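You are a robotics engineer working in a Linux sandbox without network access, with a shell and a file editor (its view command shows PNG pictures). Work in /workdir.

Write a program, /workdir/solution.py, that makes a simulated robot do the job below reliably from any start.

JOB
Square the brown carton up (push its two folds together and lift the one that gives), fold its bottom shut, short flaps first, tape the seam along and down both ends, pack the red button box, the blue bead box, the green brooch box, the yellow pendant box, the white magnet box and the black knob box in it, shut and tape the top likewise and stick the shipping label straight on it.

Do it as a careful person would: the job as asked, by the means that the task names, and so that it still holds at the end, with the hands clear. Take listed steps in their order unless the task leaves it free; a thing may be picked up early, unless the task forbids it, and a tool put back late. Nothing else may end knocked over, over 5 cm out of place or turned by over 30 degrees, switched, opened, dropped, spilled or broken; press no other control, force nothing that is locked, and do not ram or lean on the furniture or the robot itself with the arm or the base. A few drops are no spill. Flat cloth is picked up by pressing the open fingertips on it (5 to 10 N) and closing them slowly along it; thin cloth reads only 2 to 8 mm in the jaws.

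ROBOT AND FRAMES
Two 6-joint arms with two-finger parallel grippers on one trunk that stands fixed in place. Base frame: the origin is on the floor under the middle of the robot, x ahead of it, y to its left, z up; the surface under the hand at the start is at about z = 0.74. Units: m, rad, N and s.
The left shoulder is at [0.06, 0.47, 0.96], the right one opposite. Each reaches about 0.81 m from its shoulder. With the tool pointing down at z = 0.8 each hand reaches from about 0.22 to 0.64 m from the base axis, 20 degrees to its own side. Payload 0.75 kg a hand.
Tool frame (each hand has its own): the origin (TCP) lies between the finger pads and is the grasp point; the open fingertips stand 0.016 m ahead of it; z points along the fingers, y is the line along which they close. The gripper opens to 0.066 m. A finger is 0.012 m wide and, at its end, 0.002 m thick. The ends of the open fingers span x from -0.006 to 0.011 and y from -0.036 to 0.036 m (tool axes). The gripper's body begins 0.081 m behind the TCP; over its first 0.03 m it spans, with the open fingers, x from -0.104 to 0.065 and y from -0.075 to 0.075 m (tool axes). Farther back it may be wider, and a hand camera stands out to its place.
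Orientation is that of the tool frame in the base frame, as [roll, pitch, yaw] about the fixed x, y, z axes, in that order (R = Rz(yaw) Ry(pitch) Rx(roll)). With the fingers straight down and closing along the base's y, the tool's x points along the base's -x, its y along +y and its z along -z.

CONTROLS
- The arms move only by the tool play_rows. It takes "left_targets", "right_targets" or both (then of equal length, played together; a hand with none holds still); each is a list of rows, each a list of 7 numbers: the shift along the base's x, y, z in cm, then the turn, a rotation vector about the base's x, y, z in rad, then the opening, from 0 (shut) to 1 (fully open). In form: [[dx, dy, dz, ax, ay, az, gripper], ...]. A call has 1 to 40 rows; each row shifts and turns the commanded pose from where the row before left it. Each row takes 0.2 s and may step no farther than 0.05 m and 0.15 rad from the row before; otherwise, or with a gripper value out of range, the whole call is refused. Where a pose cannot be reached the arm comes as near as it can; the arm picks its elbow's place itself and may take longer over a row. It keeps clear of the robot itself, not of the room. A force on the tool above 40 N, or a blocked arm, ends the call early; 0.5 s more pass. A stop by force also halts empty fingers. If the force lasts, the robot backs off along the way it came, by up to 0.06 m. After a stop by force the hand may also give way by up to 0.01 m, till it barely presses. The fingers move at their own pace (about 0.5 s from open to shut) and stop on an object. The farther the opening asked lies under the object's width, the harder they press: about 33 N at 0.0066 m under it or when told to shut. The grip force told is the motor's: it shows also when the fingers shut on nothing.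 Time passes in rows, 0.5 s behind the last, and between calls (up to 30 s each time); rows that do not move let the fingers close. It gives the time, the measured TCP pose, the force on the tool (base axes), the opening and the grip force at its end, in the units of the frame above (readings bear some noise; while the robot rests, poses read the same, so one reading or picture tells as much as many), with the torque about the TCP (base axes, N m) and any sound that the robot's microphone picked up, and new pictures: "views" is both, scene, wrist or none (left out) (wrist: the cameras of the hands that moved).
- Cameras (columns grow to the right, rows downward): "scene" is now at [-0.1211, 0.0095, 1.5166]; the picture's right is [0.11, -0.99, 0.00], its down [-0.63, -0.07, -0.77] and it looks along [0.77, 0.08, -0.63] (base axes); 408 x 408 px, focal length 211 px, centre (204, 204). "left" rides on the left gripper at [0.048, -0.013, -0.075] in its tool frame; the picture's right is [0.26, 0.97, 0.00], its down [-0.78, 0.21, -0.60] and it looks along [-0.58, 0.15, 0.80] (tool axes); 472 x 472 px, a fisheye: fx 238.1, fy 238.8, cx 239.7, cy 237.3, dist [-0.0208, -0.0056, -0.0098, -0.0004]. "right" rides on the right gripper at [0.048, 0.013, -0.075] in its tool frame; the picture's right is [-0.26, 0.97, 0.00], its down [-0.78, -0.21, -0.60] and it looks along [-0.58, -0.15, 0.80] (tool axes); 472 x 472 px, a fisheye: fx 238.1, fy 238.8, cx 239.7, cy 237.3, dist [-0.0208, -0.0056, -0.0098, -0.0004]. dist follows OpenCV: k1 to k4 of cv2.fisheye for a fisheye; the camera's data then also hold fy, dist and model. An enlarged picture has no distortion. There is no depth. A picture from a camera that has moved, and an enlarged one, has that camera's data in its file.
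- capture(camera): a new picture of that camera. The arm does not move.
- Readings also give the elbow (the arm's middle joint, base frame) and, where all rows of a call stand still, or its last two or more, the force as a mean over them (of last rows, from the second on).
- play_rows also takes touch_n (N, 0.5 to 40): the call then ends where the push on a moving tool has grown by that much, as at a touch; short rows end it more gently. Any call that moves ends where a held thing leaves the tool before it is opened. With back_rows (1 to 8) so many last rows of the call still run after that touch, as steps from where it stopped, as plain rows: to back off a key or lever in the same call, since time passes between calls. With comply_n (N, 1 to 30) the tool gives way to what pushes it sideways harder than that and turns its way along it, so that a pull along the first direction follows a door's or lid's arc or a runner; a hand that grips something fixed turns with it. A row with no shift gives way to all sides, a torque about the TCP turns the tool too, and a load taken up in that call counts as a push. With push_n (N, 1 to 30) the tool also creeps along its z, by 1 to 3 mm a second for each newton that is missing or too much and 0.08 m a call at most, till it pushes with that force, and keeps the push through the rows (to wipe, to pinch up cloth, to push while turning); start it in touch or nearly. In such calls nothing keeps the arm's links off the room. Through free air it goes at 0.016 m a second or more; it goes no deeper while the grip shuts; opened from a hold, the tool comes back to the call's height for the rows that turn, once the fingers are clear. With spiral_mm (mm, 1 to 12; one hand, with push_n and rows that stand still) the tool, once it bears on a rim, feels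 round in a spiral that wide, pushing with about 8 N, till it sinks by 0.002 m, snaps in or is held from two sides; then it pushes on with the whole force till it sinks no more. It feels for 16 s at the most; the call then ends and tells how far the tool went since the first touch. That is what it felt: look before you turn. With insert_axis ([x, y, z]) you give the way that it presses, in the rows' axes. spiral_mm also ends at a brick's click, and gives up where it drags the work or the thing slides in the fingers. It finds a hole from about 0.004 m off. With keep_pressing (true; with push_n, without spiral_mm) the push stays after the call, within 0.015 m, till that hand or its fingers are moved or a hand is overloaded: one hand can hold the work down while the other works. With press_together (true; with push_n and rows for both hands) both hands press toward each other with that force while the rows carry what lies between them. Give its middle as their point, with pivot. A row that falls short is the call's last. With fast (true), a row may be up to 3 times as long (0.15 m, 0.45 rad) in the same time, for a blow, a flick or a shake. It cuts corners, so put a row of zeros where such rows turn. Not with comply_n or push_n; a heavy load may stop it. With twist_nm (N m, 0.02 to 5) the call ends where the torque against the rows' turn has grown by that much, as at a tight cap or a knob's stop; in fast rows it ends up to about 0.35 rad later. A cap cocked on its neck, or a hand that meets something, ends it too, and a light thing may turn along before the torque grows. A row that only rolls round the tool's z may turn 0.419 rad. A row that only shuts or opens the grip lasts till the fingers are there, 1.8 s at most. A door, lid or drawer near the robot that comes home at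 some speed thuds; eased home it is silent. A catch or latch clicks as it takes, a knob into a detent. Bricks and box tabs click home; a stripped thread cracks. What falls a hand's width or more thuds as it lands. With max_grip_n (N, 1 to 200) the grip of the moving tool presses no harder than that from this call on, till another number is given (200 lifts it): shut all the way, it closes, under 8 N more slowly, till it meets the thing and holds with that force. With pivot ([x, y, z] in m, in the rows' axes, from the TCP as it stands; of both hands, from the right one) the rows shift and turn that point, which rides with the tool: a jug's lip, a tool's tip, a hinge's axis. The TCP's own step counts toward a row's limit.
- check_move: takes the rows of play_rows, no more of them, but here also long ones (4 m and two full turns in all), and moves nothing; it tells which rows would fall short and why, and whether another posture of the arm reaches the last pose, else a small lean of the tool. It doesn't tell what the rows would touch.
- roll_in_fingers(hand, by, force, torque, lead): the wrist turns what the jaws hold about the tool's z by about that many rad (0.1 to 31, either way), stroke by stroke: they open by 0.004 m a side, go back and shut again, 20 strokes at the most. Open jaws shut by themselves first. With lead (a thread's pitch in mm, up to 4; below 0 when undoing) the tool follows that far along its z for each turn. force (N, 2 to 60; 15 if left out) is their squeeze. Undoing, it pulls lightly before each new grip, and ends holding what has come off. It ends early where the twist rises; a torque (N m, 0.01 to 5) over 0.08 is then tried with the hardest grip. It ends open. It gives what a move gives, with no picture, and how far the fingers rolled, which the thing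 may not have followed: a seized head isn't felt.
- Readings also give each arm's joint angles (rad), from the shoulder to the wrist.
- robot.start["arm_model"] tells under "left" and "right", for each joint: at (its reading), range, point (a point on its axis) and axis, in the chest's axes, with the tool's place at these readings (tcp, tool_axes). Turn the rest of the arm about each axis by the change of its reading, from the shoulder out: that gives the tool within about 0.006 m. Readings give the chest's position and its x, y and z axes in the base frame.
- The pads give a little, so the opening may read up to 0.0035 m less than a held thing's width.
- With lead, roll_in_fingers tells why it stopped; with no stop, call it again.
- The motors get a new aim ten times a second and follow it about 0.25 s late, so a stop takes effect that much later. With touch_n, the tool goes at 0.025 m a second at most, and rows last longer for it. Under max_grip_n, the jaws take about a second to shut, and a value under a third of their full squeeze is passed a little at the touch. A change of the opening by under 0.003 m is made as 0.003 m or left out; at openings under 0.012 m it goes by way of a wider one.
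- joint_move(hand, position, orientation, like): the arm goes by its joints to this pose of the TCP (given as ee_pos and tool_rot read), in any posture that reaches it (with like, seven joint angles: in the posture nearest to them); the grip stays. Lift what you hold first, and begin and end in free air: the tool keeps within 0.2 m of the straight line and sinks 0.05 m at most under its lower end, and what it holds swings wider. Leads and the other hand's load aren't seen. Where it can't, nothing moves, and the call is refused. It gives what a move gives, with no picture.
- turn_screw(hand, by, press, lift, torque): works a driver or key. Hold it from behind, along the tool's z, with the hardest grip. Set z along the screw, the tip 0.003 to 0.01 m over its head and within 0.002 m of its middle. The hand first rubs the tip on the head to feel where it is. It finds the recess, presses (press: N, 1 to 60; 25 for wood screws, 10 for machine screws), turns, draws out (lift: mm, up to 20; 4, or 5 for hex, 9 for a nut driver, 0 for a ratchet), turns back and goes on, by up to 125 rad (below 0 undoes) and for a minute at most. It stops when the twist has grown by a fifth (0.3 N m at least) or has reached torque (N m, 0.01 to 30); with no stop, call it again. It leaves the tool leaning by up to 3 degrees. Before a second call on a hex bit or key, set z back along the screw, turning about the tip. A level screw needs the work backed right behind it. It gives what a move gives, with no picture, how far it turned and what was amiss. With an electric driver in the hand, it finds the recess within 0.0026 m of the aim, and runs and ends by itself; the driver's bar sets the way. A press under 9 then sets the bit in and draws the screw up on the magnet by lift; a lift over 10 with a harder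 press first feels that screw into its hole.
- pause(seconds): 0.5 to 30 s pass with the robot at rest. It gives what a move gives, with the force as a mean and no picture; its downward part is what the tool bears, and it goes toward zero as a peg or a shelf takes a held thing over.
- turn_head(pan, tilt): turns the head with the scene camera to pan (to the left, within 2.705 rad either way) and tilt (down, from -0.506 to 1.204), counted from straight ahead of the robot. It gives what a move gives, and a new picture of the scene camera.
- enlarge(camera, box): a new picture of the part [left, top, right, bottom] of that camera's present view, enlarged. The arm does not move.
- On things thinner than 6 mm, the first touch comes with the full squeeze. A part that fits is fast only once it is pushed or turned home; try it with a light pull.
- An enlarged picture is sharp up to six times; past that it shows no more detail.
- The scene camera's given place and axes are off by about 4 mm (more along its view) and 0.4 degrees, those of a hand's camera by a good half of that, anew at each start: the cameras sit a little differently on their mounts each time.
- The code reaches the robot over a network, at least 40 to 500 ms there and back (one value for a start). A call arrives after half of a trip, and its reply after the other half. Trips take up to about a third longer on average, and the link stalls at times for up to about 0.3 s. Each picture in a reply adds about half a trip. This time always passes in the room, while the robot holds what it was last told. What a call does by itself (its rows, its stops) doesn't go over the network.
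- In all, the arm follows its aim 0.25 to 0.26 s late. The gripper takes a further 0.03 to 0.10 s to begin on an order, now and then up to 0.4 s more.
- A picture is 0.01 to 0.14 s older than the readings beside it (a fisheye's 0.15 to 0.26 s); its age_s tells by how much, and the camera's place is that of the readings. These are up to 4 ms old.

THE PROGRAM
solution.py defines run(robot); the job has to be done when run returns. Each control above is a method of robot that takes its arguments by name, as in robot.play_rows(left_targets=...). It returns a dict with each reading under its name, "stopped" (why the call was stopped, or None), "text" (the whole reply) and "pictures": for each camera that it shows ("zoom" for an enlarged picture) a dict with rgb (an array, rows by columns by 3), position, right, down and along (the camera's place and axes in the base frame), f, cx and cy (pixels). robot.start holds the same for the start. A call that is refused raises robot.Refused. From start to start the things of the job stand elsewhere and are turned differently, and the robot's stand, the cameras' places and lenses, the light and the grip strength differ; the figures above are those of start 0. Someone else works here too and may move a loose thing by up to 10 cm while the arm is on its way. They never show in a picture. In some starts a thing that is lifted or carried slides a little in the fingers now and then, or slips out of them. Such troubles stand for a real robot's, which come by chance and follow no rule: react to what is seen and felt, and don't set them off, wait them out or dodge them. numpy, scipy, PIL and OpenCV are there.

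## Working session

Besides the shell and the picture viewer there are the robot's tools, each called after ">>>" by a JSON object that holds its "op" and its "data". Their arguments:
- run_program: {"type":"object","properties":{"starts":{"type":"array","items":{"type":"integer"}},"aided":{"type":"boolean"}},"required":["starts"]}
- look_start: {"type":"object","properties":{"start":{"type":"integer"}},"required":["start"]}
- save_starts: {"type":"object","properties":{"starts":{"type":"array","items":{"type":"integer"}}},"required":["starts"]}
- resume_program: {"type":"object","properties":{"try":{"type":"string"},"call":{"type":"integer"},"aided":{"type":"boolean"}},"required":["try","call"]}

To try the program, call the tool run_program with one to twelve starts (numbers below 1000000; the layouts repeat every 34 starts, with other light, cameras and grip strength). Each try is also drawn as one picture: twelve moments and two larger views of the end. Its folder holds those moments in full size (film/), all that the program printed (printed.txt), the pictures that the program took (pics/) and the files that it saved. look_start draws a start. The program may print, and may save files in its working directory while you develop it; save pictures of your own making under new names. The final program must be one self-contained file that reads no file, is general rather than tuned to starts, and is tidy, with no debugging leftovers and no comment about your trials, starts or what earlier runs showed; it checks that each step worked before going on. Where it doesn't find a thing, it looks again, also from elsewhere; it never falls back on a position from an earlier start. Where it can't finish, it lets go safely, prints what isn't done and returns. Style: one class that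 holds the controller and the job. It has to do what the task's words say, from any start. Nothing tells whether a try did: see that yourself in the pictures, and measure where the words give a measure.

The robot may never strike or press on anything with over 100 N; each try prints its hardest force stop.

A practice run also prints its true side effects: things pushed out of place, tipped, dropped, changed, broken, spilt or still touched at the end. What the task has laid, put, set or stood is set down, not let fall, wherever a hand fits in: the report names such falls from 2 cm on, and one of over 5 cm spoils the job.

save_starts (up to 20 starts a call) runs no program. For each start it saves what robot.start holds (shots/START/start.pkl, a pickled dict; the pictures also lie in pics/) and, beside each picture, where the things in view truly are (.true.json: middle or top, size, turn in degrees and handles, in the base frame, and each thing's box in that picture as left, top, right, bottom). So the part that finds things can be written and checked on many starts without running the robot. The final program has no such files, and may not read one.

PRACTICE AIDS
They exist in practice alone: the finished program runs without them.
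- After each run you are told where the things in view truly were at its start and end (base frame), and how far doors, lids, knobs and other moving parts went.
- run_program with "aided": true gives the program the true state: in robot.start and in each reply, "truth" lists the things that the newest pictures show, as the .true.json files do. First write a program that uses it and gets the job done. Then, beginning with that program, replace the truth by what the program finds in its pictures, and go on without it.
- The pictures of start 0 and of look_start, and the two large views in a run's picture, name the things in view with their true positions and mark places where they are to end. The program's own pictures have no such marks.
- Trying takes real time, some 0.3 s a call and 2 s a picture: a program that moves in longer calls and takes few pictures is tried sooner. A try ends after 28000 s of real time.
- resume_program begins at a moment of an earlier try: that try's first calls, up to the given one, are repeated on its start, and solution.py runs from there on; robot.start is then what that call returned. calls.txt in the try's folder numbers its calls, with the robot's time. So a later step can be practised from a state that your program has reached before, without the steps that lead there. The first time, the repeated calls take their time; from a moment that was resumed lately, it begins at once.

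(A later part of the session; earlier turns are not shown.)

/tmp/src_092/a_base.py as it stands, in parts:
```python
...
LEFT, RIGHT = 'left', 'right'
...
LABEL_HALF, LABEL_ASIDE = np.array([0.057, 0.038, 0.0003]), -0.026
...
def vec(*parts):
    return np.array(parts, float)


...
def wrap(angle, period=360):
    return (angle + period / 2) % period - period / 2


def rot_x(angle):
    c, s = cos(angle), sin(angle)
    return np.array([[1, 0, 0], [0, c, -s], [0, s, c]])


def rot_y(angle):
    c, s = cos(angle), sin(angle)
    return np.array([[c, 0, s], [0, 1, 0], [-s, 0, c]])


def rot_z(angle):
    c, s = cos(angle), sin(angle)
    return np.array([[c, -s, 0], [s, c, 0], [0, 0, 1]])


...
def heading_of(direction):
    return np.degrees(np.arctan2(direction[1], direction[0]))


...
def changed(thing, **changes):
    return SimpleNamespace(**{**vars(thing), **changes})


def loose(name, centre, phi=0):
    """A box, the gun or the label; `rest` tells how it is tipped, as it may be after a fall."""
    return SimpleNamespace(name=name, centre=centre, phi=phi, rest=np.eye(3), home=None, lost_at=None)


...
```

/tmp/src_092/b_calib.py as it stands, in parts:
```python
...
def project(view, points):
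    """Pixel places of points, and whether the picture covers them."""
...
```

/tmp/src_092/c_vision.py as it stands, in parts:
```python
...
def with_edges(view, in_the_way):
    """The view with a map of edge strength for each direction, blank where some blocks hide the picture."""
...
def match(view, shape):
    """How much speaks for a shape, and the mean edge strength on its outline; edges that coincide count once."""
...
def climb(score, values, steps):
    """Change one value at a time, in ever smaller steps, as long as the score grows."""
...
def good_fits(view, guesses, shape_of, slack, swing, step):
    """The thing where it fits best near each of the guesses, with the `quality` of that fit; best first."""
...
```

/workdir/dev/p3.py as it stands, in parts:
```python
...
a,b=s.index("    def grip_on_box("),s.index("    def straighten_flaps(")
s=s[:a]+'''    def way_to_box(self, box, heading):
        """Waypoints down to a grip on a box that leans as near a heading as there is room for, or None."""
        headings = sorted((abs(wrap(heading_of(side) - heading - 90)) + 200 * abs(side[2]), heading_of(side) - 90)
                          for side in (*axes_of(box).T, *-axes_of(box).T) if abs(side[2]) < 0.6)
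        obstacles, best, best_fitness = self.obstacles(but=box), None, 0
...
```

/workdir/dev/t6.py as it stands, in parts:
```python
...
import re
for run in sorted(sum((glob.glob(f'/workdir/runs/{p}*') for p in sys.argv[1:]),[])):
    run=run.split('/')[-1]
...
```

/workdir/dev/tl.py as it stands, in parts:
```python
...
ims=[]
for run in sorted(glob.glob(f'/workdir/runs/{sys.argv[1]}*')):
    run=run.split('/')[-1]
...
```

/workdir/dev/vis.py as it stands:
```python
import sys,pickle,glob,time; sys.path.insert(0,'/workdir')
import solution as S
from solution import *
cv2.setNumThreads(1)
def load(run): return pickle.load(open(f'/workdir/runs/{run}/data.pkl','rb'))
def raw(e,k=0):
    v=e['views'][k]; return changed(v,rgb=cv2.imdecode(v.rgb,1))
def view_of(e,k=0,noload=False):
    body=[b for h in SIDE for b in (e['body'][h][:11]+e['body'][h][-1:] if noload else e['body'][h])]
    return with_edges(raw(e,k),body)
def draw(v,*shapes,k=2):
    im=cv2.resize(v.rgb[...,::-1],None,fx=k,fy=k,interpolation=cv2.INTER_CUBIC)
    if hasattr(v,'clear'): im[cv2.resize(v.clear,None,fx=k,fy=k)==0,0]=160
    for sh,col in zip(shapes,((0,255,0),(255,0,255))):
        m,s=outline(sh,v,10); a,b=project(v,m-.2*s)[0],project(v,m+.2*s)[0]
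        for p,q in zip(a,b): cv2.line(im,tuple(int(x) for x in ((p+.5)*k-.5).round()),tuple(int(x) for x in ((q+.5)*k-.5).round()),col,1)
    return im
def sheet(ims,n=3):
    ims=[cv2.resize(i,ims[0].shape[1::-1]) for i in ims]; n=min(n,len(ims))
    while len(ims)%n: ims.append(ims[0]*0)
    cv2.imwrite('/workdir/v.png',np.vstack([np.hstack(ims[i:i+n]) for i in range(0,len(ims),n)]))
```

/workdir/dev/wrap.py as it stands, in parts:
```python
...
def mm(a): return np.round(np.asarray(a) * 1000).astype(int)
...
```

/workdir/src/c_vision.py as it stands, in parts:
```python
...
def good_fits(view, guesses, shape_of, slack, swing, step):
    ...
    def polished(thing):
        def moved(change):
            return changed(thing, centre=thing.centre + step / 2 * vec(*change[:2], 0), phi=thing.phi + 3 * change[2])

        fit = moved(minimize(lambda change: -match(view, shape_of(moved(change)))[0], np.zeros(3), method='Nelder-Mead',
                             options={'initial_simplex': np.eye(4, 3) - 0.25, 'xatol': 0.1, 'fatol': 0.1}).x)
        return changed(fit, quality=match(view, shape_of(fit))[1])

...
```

View /workdir/v.png

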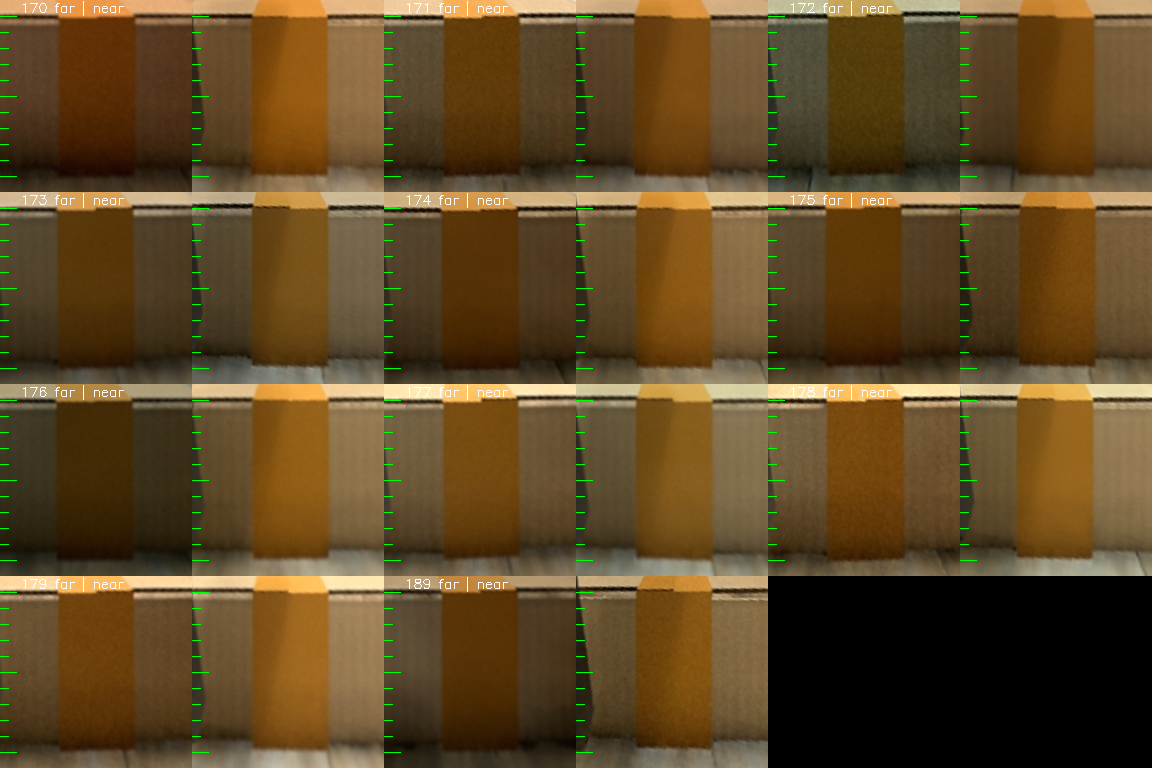

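```bash
cd /workdir && awk '/== 21/,0' runs/093_start183/log.txt | head -42; grep -h "LABEL" runs/09[03]_*/log.txt | awk '{printf "%s ", $NF}'; echo; awk '/== 21/,0' runs/093_start179/log.txt | head -32
```

```text
t835 == 21 fetch_label real 1228
t841 shift_carton:1409/approach_carton l[301 148 860] e[-2  0 -2] F[1 0 3] r[ 477 -158  857] e[-6 -3 -4] F[2 1 4]
t841   LOOK shift_carton:1409/approach_carton upr [393  -4] phi150 th90 f[90 90 90 90] q0.22 off [0 0] err[-2  3] 0 -1 upr tf[90 90 90 90] tilt[1 1 1]
t842 shift_carton:1410/arrive l[342 119 823] e[2 1 2] F[-5  3  2] r[ 446 -125  822] e[0 0 0] F[ 2 -1  2]
t843 shift_carton:1410/arrive l[341 118 820] e[ 1  0 -1] F[3 0 3]
t846 shift_carton:1411/push_both l[369  88 820] e[-2  4 -1] F[-11  14   6] r[ 469 -107  822] e[ 10 -13   0] F[ -7 -15   4]
t848 shift_carton:1412/move_both l[325 146 862] e[-1 -1  0] F[ 4 -4 -4] r[ 505 -158  862] e[ 1 -1  1] F[-7 -2 -1]
t850 step_aside:972/wait_at l[ 381  289 1022] e[ 1 -1  2] F[ 0  0 -4] r[ 380 -248 1020] e[0 2 0] F[6 3 1]
t850   LOOK shift_carton:1416/find_carton upr [418  -9] phi151 th90 f[90 90 90 90] q0.23 off [ 3 -4] err[-1  2] 0 -1 upr tf[90 90 90 90] tilt[1 1 1]
t855 fetch_label:1862/approach r[ 315 -565  852] e[-1 -1  0] F[-2  3  4] w20.3
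t855   LOOK shipping label [ 397 -475  827] -4 q0.47 off [0 0 0] err [0 0 0]
t856 fetch_label:1863/arrive r[ 328 -537  835] e[0 0 0] F[ 2 -3  3] w20.3
t858 fetch_label:1864/arrive r[ 343 -502  826] e[-1 -1 -1] F[ 0 -3  3] w20.3
t859 fetch_label:1865/grip r[ 344 -501  832] e[0 0 5] F[-3 -4  4] w0.4
t862 fetch_label:1866/move r[ 275 -496  897] e[1 1 0] F[ 3 -3 -6] w0.1
t864 fetch_label:1867/move r[ 303 -500  998] e[-1 -1  1] F[ 1 -1 -4] w0.1
t864 == 22 lay_label real 1260
t875 lay_label:1878/approach_carton r[355 -38 971] e[ 1 -1 -1] F[-2 -5  2] w0.0
t875   LOOK lay_label:1878/approach_carton upr [418  -9] phi151 th90 f[90 90 90 90] q0.20 off [0 0] err[-2  2] 0 -1 upr tf[90 90 90 90] tilt[1 1 1]
t876 lay_label:1879/arrive r[353 -37 911] e[-1  0 -1] F[2 2 2] w0.0
t879 lay_label:1880/move r[347 -32 853] e[1 1 3] F[-3 -7  6] w0.0
t882 lay_label:1883/travel l[421 -32 905] e[-2  1 -1] F[-8  9  1] w0.0
t884 lay_label:1884/push l[424 -37 860] e[ 1 -3 12] F[ 0  1 13] w0.0
t885 lay_label:1885/withdraw r[348 -31 858] e[2 2 8] F[3 2 5] w11.7
t886 lay_label:1885/withdraw r[316 -59 856] e[ 0  0 -2] F[ 2  5 -6] w13.0
t888 lay_label:1886/move r[314 -58 937] e[-2  0 -1] F[ 1  1 -5] w13.0
t889 lay_label:1887/move l[424 -34 907] e[ 1 -1  2] F[ 0  1 -3] w0.0
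t889 == 23 dab_label real 1298
t896 step_aside:972/wait_at l[ 381  292 1018] e[ 1  2 -2] F[ 7 -2  1] w0.0 r[ 382 -250 1023] e[2 0 3] F[ 2  2 -2] w13.0
t896   LOOK label_on_top:1894/find_carton upr [419  -9] phi150 th90 f[90 90 90 90] q0.22 off [1 0] err[-1  2] 0 -1 upr tf[90 90 90 90] tilt[1 1 1]
t896 LABEL [ -3 -36] -10.6
t900 dab_label:1905/travel l[393 -26 905] e[ 1 -2 -1] F[-6  8  0] w0.0
t903 dab_label:1907/push l[392 -25 878] e[-1 -1  2] F[-1  0 -4] w0.0
t906 dab_label:1907/push l[357 -24 878] e[-1 -1  3] F[ 0  0 -5] w0.0
t909 dab_label:1907/push l[387  10 878] e[1 0 2] F[-1  0 -5] w0.0
t912 dab_label:1907/push l[451 -44 878] e[0 0 2] F[-1  0 -3] w0.0
t916 dab_label:1907/push l[421 -79 879] e[-1 -1  3] F[ 2 -3 -3] w0.0
t916 dab_label:1908/move l[420 -79 908] e[-2 -1  2] F[-1  0 -4] w0.0
t919 step_aside:972/wait_at l[ 382  291 1019] e[ 2  1 -1] F[ 6 -3  1] w0.0 r[ 380 -251 1020] e[ 0 -1  0] F[4 3 2] w13.0
t919   LOOK label_on_top:1894/find_carton upr [420 -12] phi151 th90 f[90 90 90 90] q0.22 off [ 2 -3] err[-1  2] 0 -1 upr tf[90 90 90 90] tilt[1 1 1]
t919 LABEL [ -3 -36] -10.8
t919 RETRY the label sits crooked ['dab_label:2175', 'dab_label:1910']
-0.9 -0.9 0.6 0.7 -1.2 -1.4 -1.6 -1.6 -1.2 -1.2 -1.5 -1.4 1.2 0.7 -1.2 -1.2 -4.4 -4.4 -1.7 -1.9 -1.1 -0.9 -1.2 -0.8 -0.2 -0.1 0.4 0.1 -3.7 -3.5 -2.8 -2.8 -0.6 -0.7 -0.7 -0.6 -10.6 -10.8 -10.9 -10.2 -10.7 -10.9 -10.8 -10.5 -0.5 -0.3 
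t832 == 21 fetch_label real 1236
t837 shift_carton:1409/approach_carton l[296 154 862] e[-1  3  0] F[ 1 -1  3] r[ 509 -135  863] e[ 2 -2  1] F[2 1 3]
t837   LOOK shift_carton:1409/approach_carton upr [403   9] phi155 th90 f[90 90 90 90] q0.21 off [1 0] err[2 4] 1 -1 upr tf[90 90 90 90] tilt[1 1 1]
t838 shift_carton:1410/arrive l[338 125 821] e[ 0  0 -1] F[-6  5  3] r[ 467 -105  822] e[-1  1  0] F[11  6 -3]
t841 shift_carton:1411/push_both l[372  90 820] e[ 1  6 -2] F[-12  16   6] r[ 470 -106  820] e[ 11 -12  -2] F[13 -2 -2]
t843 shift_carton:1412/move_both l[327 147 860] e[ 1 -1 -1] F[ 6 -6 -4] r[ 505 -157  859] e[ 1  0 -2] F[-10  -5   0]
t845 step_aside:972/wait_at l[ 381  289 1021] e[ 1 -1  1] F[ 0 -1 -4] r[ 381 -249 1022] e[1 1 2] F[7 3 2]
t845   LOOK shift_carton:1416/find_carton upr [418  -8] phi150 th90 f[90 90 90 90] q0.22 off [ 3 -3] err[2 3] 0 -1 upr tf[90 90 90 90] tilt[0 1 1]
t850 fetch_label:1862/approach r[ 362 -570  851] e[-1  0  0] F[-3  4  4] w19.6
t850   LOOK shipping label [ 436 -474  827] 1 q0.48 off [0 0 0] err [5 2 0]
t851 fetch_label:1863/arrive r[ 373 -543  835] e[ 1 -1 -1] F[ 2 -2  2] w19.6
t852 fetch_label:1864/arrive r[ 385 -504  827] e[0 0 0] F[ 2 -2  2] w19.6
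t854 fetch_label:1865/grip r[ 386 -503  831] e[0 2 4] F[-2  2 10] w0.9
t857 fetch_label:1866/move r[ 315 -507  898] e[0 0 1] F[ 6 -3 -6] w0.4
t858 fetch_label:1867/move r[ 345 -505  997] e[0 1 0] F[ 0  1 -4] w0.4
t858 == 22 lay_label real 1262
t869 lay_label:1878/approach_carton r[353 -35 971] e[-1  1 -1] F[-3 -7  1] w0.4
t869   LOOK lay_label:1878/approach_carton upr [418  -8] phi150 th90 f[90 90 90 90] q0.17 off [0 0] err[2 3] 0 -1 upr tf[90 90 90 90] tilt[0 1 1]
t871 lay_label:1879/arrive r[354 -36 913] e[0 0 1] F[1 3 2] w0.4
t874 lay_label:1880/move r[345 -31 852] e[ 0 -1  2] F[-3 -8  8] w0.4
t877 lay_label:1883/travel l[421 -32 907] e[-1  1  1] F[-8  9  0] w0.0
t879 lay_label:1884/push l[423 -37 860] e[ 1 -4 12] F[ 3  0 11] w0.0
t880 lay_label:1885/withdraw r[347 -30 856] e[2 0 6] F[ -9 -16  17] w9.7
t881 lay_label:1885/withdraw r[316 -55 856] e[ 1  0 -2] F[ 2  4 -5] w13.1
t883 lay_label:1886/move r[313 -55 937] e[-2  0 -1] F[ 0 -1 -5] w13.1
t884 lay_label:1887/move l[422 -34 904] e[ 0 -1 -1] F[-2  1 -4] w0.0
t884 == 23 dab_label real 1302
t891 step_aside:972/wait_at l[ 381  291 1020] e[1 1 0] F[ 8 -4  1] w0.0 r[ 382 -251 1022] e[ 2 -1  2] F[-1  0 -6] w13.1
t891   LOOK label_on_top:1894/find_carton upr [419  -7] phi149 th90 f[90 90 90 90] q0.21 off [1 1] err[2 3] 0 -1 upr tf[90 90 90 90] tilt[1 1 1]
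t891 LABEL [  1 -28] -0.7
t894 dab_label:1905/travel l[390 -16 906] e[-1  0  1] F[-7  7  0] w0.0
t897 dab_label:1907/push l[391 -16 875] e[ 0  0 -1] F[ 0  1 -4] w0.0
```

```bash
cd /workdir/dev && cat > lb.py <<'E'
from vis import *
ims=[]
for run in sorted(glob.glob(f'/workdir/runs/{sys.argv[1]}*')):
    run=run.split('/')[-1]
    for e in load(run):
        if e['kind']=='carton' and e['tag'].startswith('lay_label'):
            v=raw(e); p=e['poses'][RIGHT][0]; c=project(v,p+vec(.03,0,-.02))[0].astype(int)
            im=cv2.resize(v.rgb[c[1]-90:c[1]+90,c[0]-90:c[0]+90,::-1],None,fx=1.7,fy=1.7,interpolation=cv2.INTER_CUBIC); cv2.putText(im,run[9:],(5,12),0,.45,(255,255,255),1); ims.append(im)
sheet(ims,4)
E
python3 lb.py 093
```

```text
(no output)
```

View /workdir/v.png

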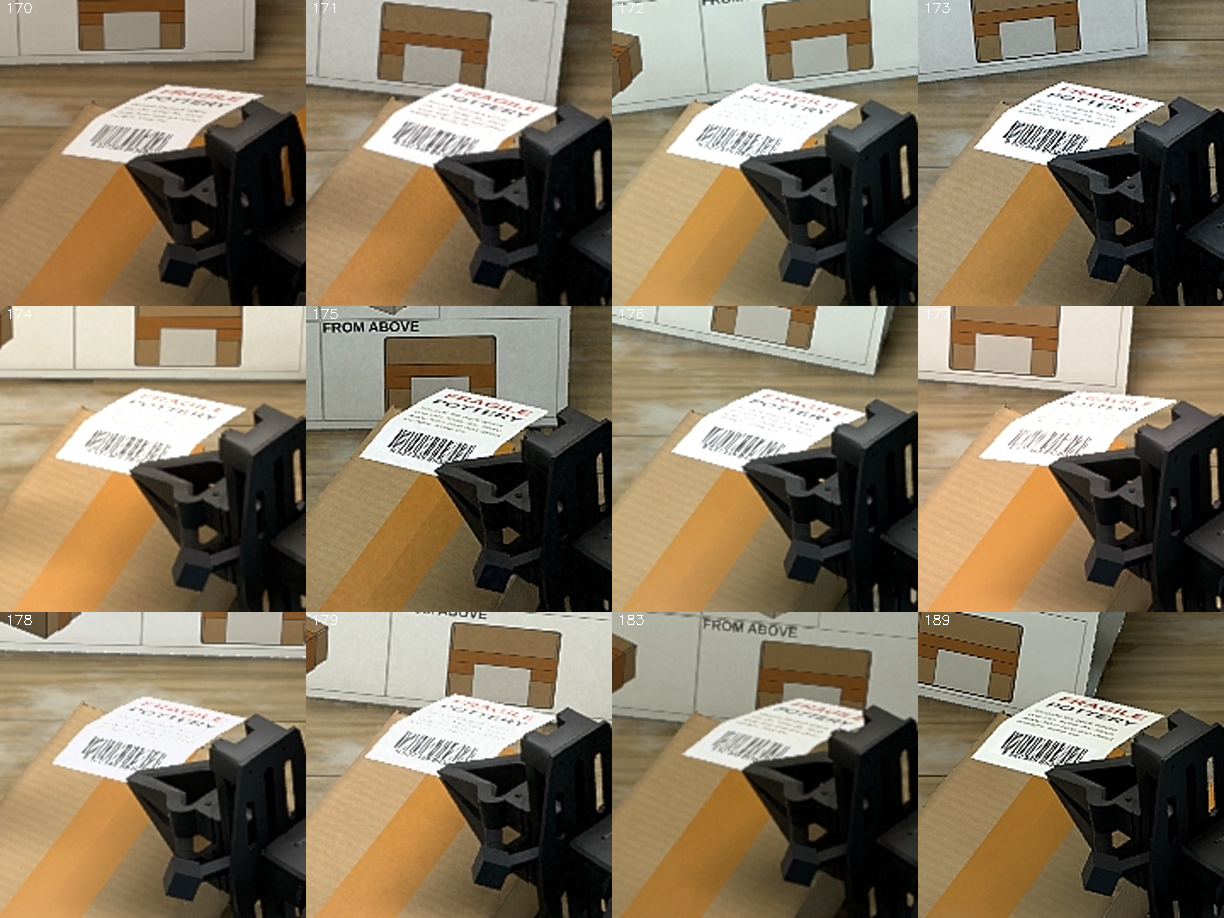

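```bash
cd /workdir/dev && cat > lb.py <<'E'
from vis import *
import re
ims=[]
def shape(tcp,phi,x,n=3):
    axes=rot_z(phi+x[3])@rot_x(x[4]); o=tcp+x[:3]+axes@vec(-.005,.03,0); B=[]
    for d in x[5:5+n]:
        a=axes@rot_y(d); B.append((o+a[:,0]*.057/n,a,vec(.057/n,.038,.0003))); o=o+a[:,0]*.114/n
    return B,[]
for run in sorted(sum((glob.glob(f'/workdir/runs/{p}*') for p in sys.argv[1:]),[])):
    log=open(run+'/log.txt').read(); run=run.split('/')[-1]
    for e in load(run):
        if e['kind']=='carton' and e['tag'].startswith('lay_label'):
            v=view_of(e,noload=True); p,R=e['poses'][RIGHT]; phi=heading_of(R[:,2])-70
            best=[]
            for t in (-12,-6,0,6):
              for d in ((5,20,30),(10,28,35)):
                x=climb(lambda x:match(v,shape(p,phi,x))[0],vec(0,0,0,t,-10,*d),vec(.003,.003,0,3,4,5,5,5)); best.append((match(v,shape(p,phi,x)),x))
            q,x=max(best,key=lambda b:b[0][0])
            print(run,mm(x[:3]),x[3:].round(1),np.round(q,2),re.findall('LABEL.*',log)[:1],round(wrap(phi-e['found'].phi,180),1))
            c=2*project(v,p+vec(.03,0,-.02))[0].astype(int)
            im=np.ascontiguousarray(draw(v,shape(p,phi,x))[c[1]-150:c[1]+110,c[0]-170:c[0]+150]); cv2.putText(im,run[9:],(5,12),0,.45,(255,255,255),1); ims.append(im)
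sheet(ims[-12:],4)
E
python3 lb.py 090 093
```

```text
090_start102 [-2 -2  0] [ -2.2 -10.    5.   15.   26.2] [17.55  0.29] ['LABEL [ -4 -30] -0.9'] 0.2
090_start103 [-1  0  0] [  3.  -10.   10.   15.5  26.2] [16.75  0.28] ['LABEL [  0 -24] 0.6'] 0.4
090_start106 [-9 -6  0] [ -3.  -10.    0.   20.   21.2] [7.51 0.19] ['LABEL [ -4 -26] -1.2'] -1.2
090_start108 [ 0 -2  0] [  2.2 -10.    5.   20.   25. ] [13.99  0.24] ['LABEL [  1 -29] -1.6'] -0.3
090_start116 [ 2 -4  0] [  3. -10.  10.  18.  25.] [18.04  0.28] ['LABEL [  1 -30] -1.2'] 0.3
090_start41 [ 1 -1  0] [  1.5 -10.    7.5  15.   25. ] [17.63  0.28] ['LABEL [  1 -28] -1.5'] 0.4
090_start45 [2 0 0] [  5.2 -10.   10.   16.2  26.2] [13.58  0.23] ['LABEL [  5 -24] 1.2'] -0.3
090_start49 [-5  2  0] [ -0.8 -10.    6.2  13.8  26.2] [16.85  0.27] ['LABEL [  2 -26] -1.2'] 0.5
093_start170 [-5 -7  0] [ -1.5 -10.    5.   20.   20. ] [9.61 0.21] ['LABEL [ -3 -32] -4.4'] 0.6
093_start171 [ 0 -2  0] [  0.  -10.   10.   18.   26.2] [16.65  0.27] ['LABEL [ -1 -30] -1.7'] -0.1
093_start172 [-2 -1  0] [  1.5 -10.    5.   18.8  26.2] [14.93  0.25] ['LABEL [ -1 -28] -1.1'] 0.2
093_start173 [ 2 -2  0] [  2.2 -10.   10.   16.2  26.2] [17.46  0.28] ['LABEL [ -1 -29] -1.2'] -0.1
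093_start174 [-3 -1  0] [  0.8 -10.    5.   15.   26.2] [14.46  0.24] ['LABEL [ -2 -29] -0.2'] -0.4
093_start175 [-2  1  0] [  1.5 -10.    5.   16.2  27.5] [15.12  0.25] ['LABEL [  2 -26] 0.4'] -0.1
093_start176 [-3 -1  0] [ -2.2 -10.    5.   15.   26.2] [18.16  0.29] ['LABEL [  2 -32] -3.7'] -0.4
093_start177 [  3 -10   0] [  6. -11.  10.  13.  30.] [8.36 0.19] ['LABEL [ -1 -28] -2.8'] 0.2
093_start178 [-2  0  0] [  2.2 -11.    5.   18.8  26.2] [13.08  0.23] ['LABEL [  0 -26] -0.6'] 0.1
093_start179 [-2  0  0] [ -0.8 -11.    5.   15.   26.2] [15.84  0.27] ['LABEL [  1 -28] -0.7'] 0.3
093_start183 [-6 -3  0] [-12.  -10.    5.   15.   23.8] [8.2 0.2] ['LABEL [ -3 -36] -10.6'] -0.4
093_start189 [ 3 -1  0] [  2.2 -10.   10.   18.   26.2] [17.21  0.27] ['LABEL [  3 -25] -0.5'] 0.3
```

View /workdir/v.png

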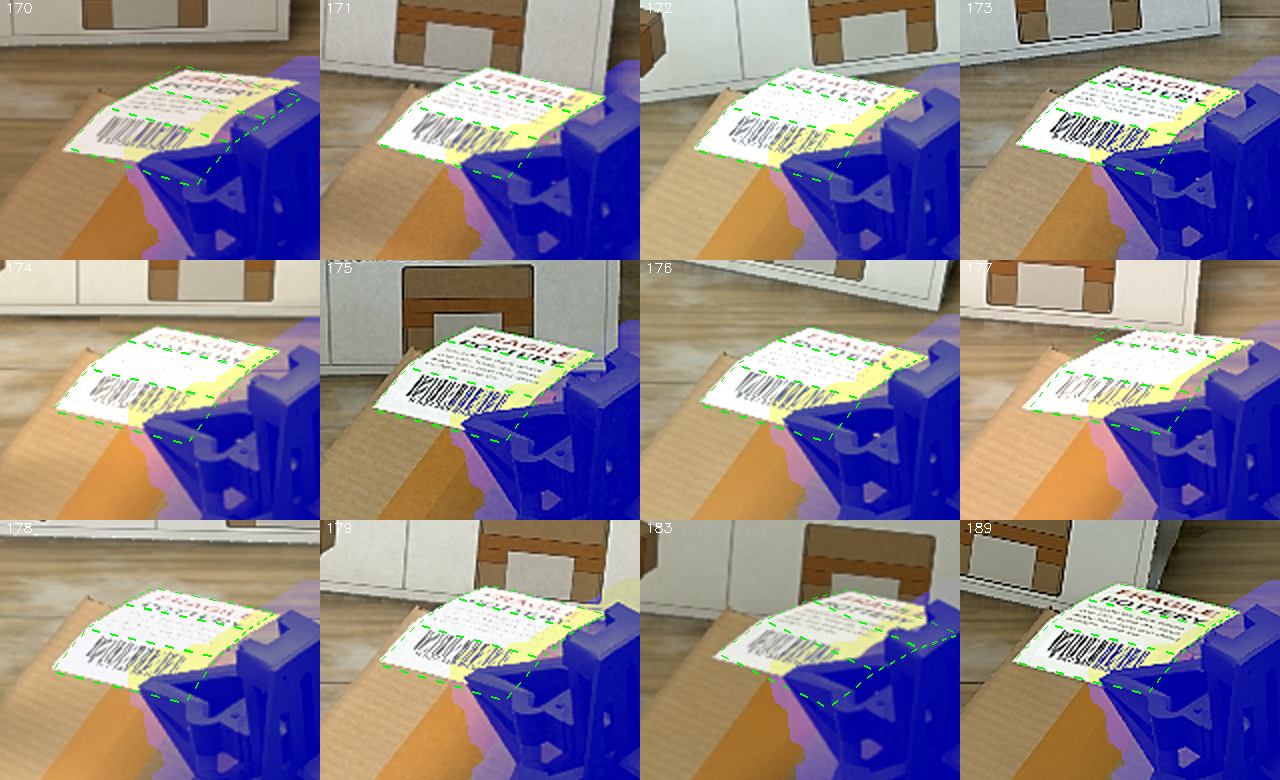

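```bash
cd /workdir/dev && cat > lb.py <<'E'
from vis import *
import re
ims=[]
def hanging_shape(label):
    """The label as three strips that droop more and more from the corner that is held."""
    axes = rot_z(label.phi) @ rot_x(ROLL)
    corner, strips = label.centre + rot_z(label.phi) @ vec(-0.057,-0.038,0), []
    for droop in DROOP:
        own, half = axes @ rot_y(droop+label.more), LABEL_HALF / (3, 1, 1)
        strips.append((corner + own @ half, own, half))
        corner = corner + 2 * half[0] * own[:, 0]
    return strips, []
E=[]
for run in sorted(sum((glob.glob(f'/workdir/runs/{p}*') for p in sys.argv[1:]),[])):
    log=open(run+'/log.txt').read(); run=run.split('/')[-1]
    for e in load(run):
        if e['kind']=='carton' and e['tag'].startswith('lay_label') and 'LABEL' in log:
            E.append((run,e,with_edges(raw(e),[]),float(re.findall('LABEL.*',log)[0].split()[-1])))
for ROLL,DROOP,MORE in ((-10,(6,16,26),(0,)),(-11,(5,18,26),(0,)),(-11,(5,18,26),(-3,0,3)),(-12,(5,20,28),(-3,0,3)),(-10,(6,16,26),(-4,-2,0,2,4))):
    o=[];Q=[];ims=[]
    for run,e,v,true in E:
        p,R=e['poses'][RIGHT]; phi=heading_of(R[:,2])-70
        g=[changed(loose('held',p+rot_z(phi)@vec(.052,.03,0),phi),more=m) for m in MORE]
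        f=good_fits(v,g,hanging_shape,.025,25,.002)[0]
        o.append(wrap(f.phi-e['found'].phi,180)-true); Q.append(f.quality)
        c=2*project(v,p+vec(.03,0,-.02))[0].astype(int)
        im=np.ascontiguousarray(draw(v,hanging_shape(f))[c[1]-150:c[1]+110,c[0]-170:c[0]+150]); cv2.putText(im,run[9:],(5,12),0,.45,(255,255,255),1); ims.append(im)
    print(ROLL,DROOP,MORE,np.round(o,1),np.mean(o).round(2),np.std(o).round(2),np.round([min(Q),np.mean(Q)],3))
sheet(ims[-12:],4)
E
time python3 lb.py 084 086 087 090 093
```

```text
Traceback (most recent call last):
  File "/workdir/dev/lb.py", line 24, in <module>
    f=good_fits(v,g,hanging_shape,.025,25,.002)[0]
      ~~~~~~~~~~~~~~~~~~~~~~~~~~~~~~~~~~~~~~~~~^^^
IndexError: list index out of range

real	0m9.425s
user	0m8.719s
sys	0m0.542s
```

```bash
cd /workdir/dev && sed -i 's/        f=good_fits(v,g,hanging_shape,.025,25,.002)\[0\]/        f=(good_fits(v,g,hanging_shape,.025,25,.002)+[changed(g[0],quality=0)])[0]/' lb.py && time python3 lb.py 084 086 087 090 093
```

```text
-10 (6, 16, 26) (0,) [12.3 -0.3 -0.2  2.  -0.1  0.7 -1.5  1.5  0.3 -0.   0.9  1.7  2.3 -1.4  0.7  5.  -1.9  1.9  1.9  1.   0.1 -0.6  3.   1.3 -0.2 10.2 -0.3] 1.5 3.14 [0.    0.181]
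-11 (5, 18, 26) (0,) [ 4.7  0.4  0.2  1.7  0.4  0.7 -1.5  1.2  1.1 -0.   2.2  1.4  2.3 -1.5  1.5  5.  -0.8  1.6  1.5  0.7  0.4 -0.3  7.1  1.1 -0.2 10.2  0.6] 1.54 2.51 [0.    0.177]
-11 (5, 18, 26) (-3, 0, 3) [ 4.7  0.4  0.2  1.7  0.4  0.7 -1.5  1.2  1.1 -0.  -2.2  1.4  2.3 -1.5 -1.4  5.  -0.8  1.6  1.5  0.7  0.4 -2.6 14.1  1.1 -0.2 10.2  0.6] 1.45 3.51 [0.    0.178]
-12 (5, 20, 28) (-3, 0, 3) [11.4 -2.3 -1.1 -1.8 -1.7  0.7 -2.9 -0.5 -1.5 -0.  -1.5 -0.7 -0.5 -3.3 -0.5  5.  -3.6 -0.4 -1.3 -2.6 -1.5 -2.2  8.5 -2.2 -1.7 10.2 -2. ] 0.01 3.9 [0.    0.181]
-10 (6, 16, 26) (-4, -2, 0, 2, 4) [14.2 -0.3 -0.2  3.   2.9 13.6 -1.5  1.5  0.3 -0.   0.9  1.7  2.3 -1.4  0.7  5.   1.5  1.9  3.3  1.   0.1 -1.9 12.7  2.3 -0.2 10.2 -0.3] 2.72 4.47 [0.    0.194]
real	0m59.445s
user	0m57.427s
sys	0m1.469s
```

```bash
cd /workdir/dev && cat > lb.py <<'E'
from vis import *
import re
def fit_held_label(view, grip, phi):
    """The heading of the label, which droops in three strips from the corner that is held, or None."""
    def shape(values):
        turn, roll, tilt, bend, *shift = values
        axes, half, strips = rot_z(phi + turn) @ rot_x(roll), LABEL_HALF / (3, 1, 1), []
        corner = grip + axes @ vec(*shift, 0) / 1000
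        for own in (axes @ rot_y(tilt + way * bend) for way in (-1, 0, 1)):
            strips.append((corner + own @ half, own, half))
            corner = corner + 2 * half[0] * own[:, 0]
        return strips, []
    def misfit(values):
        return -match(view, shape(values))[0]
    view = with_edges(changed(view, rgb=cv2.morphologyEx(view.rgb, cv2.MORPH_CLOSE, np.ones((K, K)))), [])
    guesses = sorted(product(range(-24, 25, 3), [-10], (13, 16, 19, 22), [10], (-7, -3), (-8,)), key=misfit)[:N]
    best = min((minimize(misfit, guess, method='Nelder-Mead', options={'initial_simplex': guess + 3 * np.eye(7, 6), 'xatol': 0.2, 'fatol': 0.1}).x for guess in guesses), key=misfit)
    return best, match(view, shape(best))[1], view, shape(best)
E=[]
for run in sorted(sum((glob.glob(f'/workdir/runs/{p}*') for p in sys.argv[1:]),[])):
    log=open(run+'/log.txt').read(); run=run.split('/')[-1]
    for e in load(run):
        if e['kind']=='carton' and e['tag'].startswith('lay_label') and 'LABEL' in log:
            E.append((run,e,raw(e),float(re.findall('LABEL.*',log)[0].split()[-1])))
for K,N in ((7,5),):
    o=[];Q=[];ims=[]
    for run,e,v,true in E:
        p,R=e['poses'][RIGHT]; phi=heading_of(R[:,2])-70
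        x,q,v,sh=fit_held_label(v,p,phi)
        o.append(wrap(phi+x[0]-e['found'].phi,180)-true); Q.append(q); print(run,x.round(1),round(q,2),true,round(o[-1],1))
        c=2*project(v,p+vec(.03,0,-.02))[0].astype(int)
        im=np.ascontiguousarray(draw(v,sh)[c[1]-150:c[1]+110,c[0]-170:c[0]+150]); cv2.putText(im,run[9:],(5,12),0,.45,(255,255,255),1); ims.append(im)
    print(K,N,np.mean(o).round(2),np.std(o).round(2),np.round([min(Q),np.mean(Q)],3))
sheet([ims[i] for i in np.argsort(-np.abs(o))[:8]],4)
E
time python3 lb.py 084 086 087 090 093
```

```text
084_start0 [ -1.4 -19.2  15.6   7.9   0.7  -6.9] 0.23 -5.1 3.2
084_start10 [  0.5 -10.7  17.2   6.8  -3.8  -6.1] 0.2 0.1 0.1
084_start11 [  0.1 -12.   17.1   6.3  -2.7  -3.8] 0.22 -0.3 0.4
084_start12 [ -1.1 -11.3  17.5   8.6  -5.5  -8.4] 0.25 -2.1 1.2
084_start5 [  0.6 -11.6  17.3   8.5  -4.7  -6.1] 0.19 0.1 0.4
084_start8 [  0.5 -20.6  15.2   9.5  -4.5  -5.2] 0.23 -0.7 1.2
084_start9 [ -0.5 -10.5  17.4  14.4  -2.8  -7.2] 0.23 0.4 -0.9
090_start102 [ -0.6 -11.2  16.5   6.2  -2.9  -7.5] 0.25 -0.9 0.6
090_start103 [ -0.3 -12.   16.4  14.7  -6.1  -7.9] 0.24 0.6 -0.5
090_start106 [ -2.7 -19.8  14.2  11.5  -3.   -7.4] 0.22 -1.2 -2.8
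090_start108 [ -0.9 -11.6  16.6   6.8  -4.6  -6.3] 0.25 -1.6 0.3
090_start116 [ -0.4 -10.8  16.6   8.   -6.1  -7.6] 0.28 -1.2 1.1
090_start41 [  0.2 -10.9  16.9   9.5  -2.2  -6.5] 0.19 -1.5 2.1
090_start45 [ -2.1 -12.   15.1   5.8  -8.   -2. ] 0.19 1.2 -3.6
090_start49 [ -2.5 -13.   15.8  14.1  -5.9  -7. ] 0.23 -1.2 -0.8
093_start170 [ -3.  -19.6  13.4   8.6  -2.7  -5.7] 0.24 -4.4 2.1
093_start171 [ -1.  -10.6  17.9   7.7  -5.6  -8. ] 0.24 -1.7 0.6
093_start172 [  0.3 -11.5  17.1   9.3  -4.9  -7.4] 0.21 -1.1 1.6
093_start173 [ -0.  -11.5  17.4   9.7  -3.6  -6.4] 0.22 -1.2 1.0
093_start174 [  1.  -10.8  17.2   7.1  -4.4  -7.9] 0.22 -0.2 0.8
093_start175 [  0.9 -10.6  17.1   9.   -5.7  -6.6] 0.23 0.4 0.4
093_start176 [ -3.4 -11.5  16.6   6.6  -4.9  -5.9] 0.22 -3.7 -0.1
093_start177 [  0.6 -18.9  16.6  10.4   3.   -6.3] 0.21 -2.8 3.6
093_start178 [ -1.5 -12.1  16.5   7.4  -7.3  -4.3] 0.21 -0.6 -0.7
093_start179 [  0.5 -11.2  17.6   5.3  -2.2  -5. ] 0.21 -0.7 1.4
093_start183 [-10.8  -9.2  18.8  11.8  -9.7 -13.1] 0.13 -10.6 -0.6
093_start189 [  0.  -10.6  17.4   8.2  -3.8  -5.2] 0.24 -0.5 0.8
7 5 0.49 1.51 [0.128 0.221]
real	0m18.799s
user	0m18.157s
sys	0m0.388s
```

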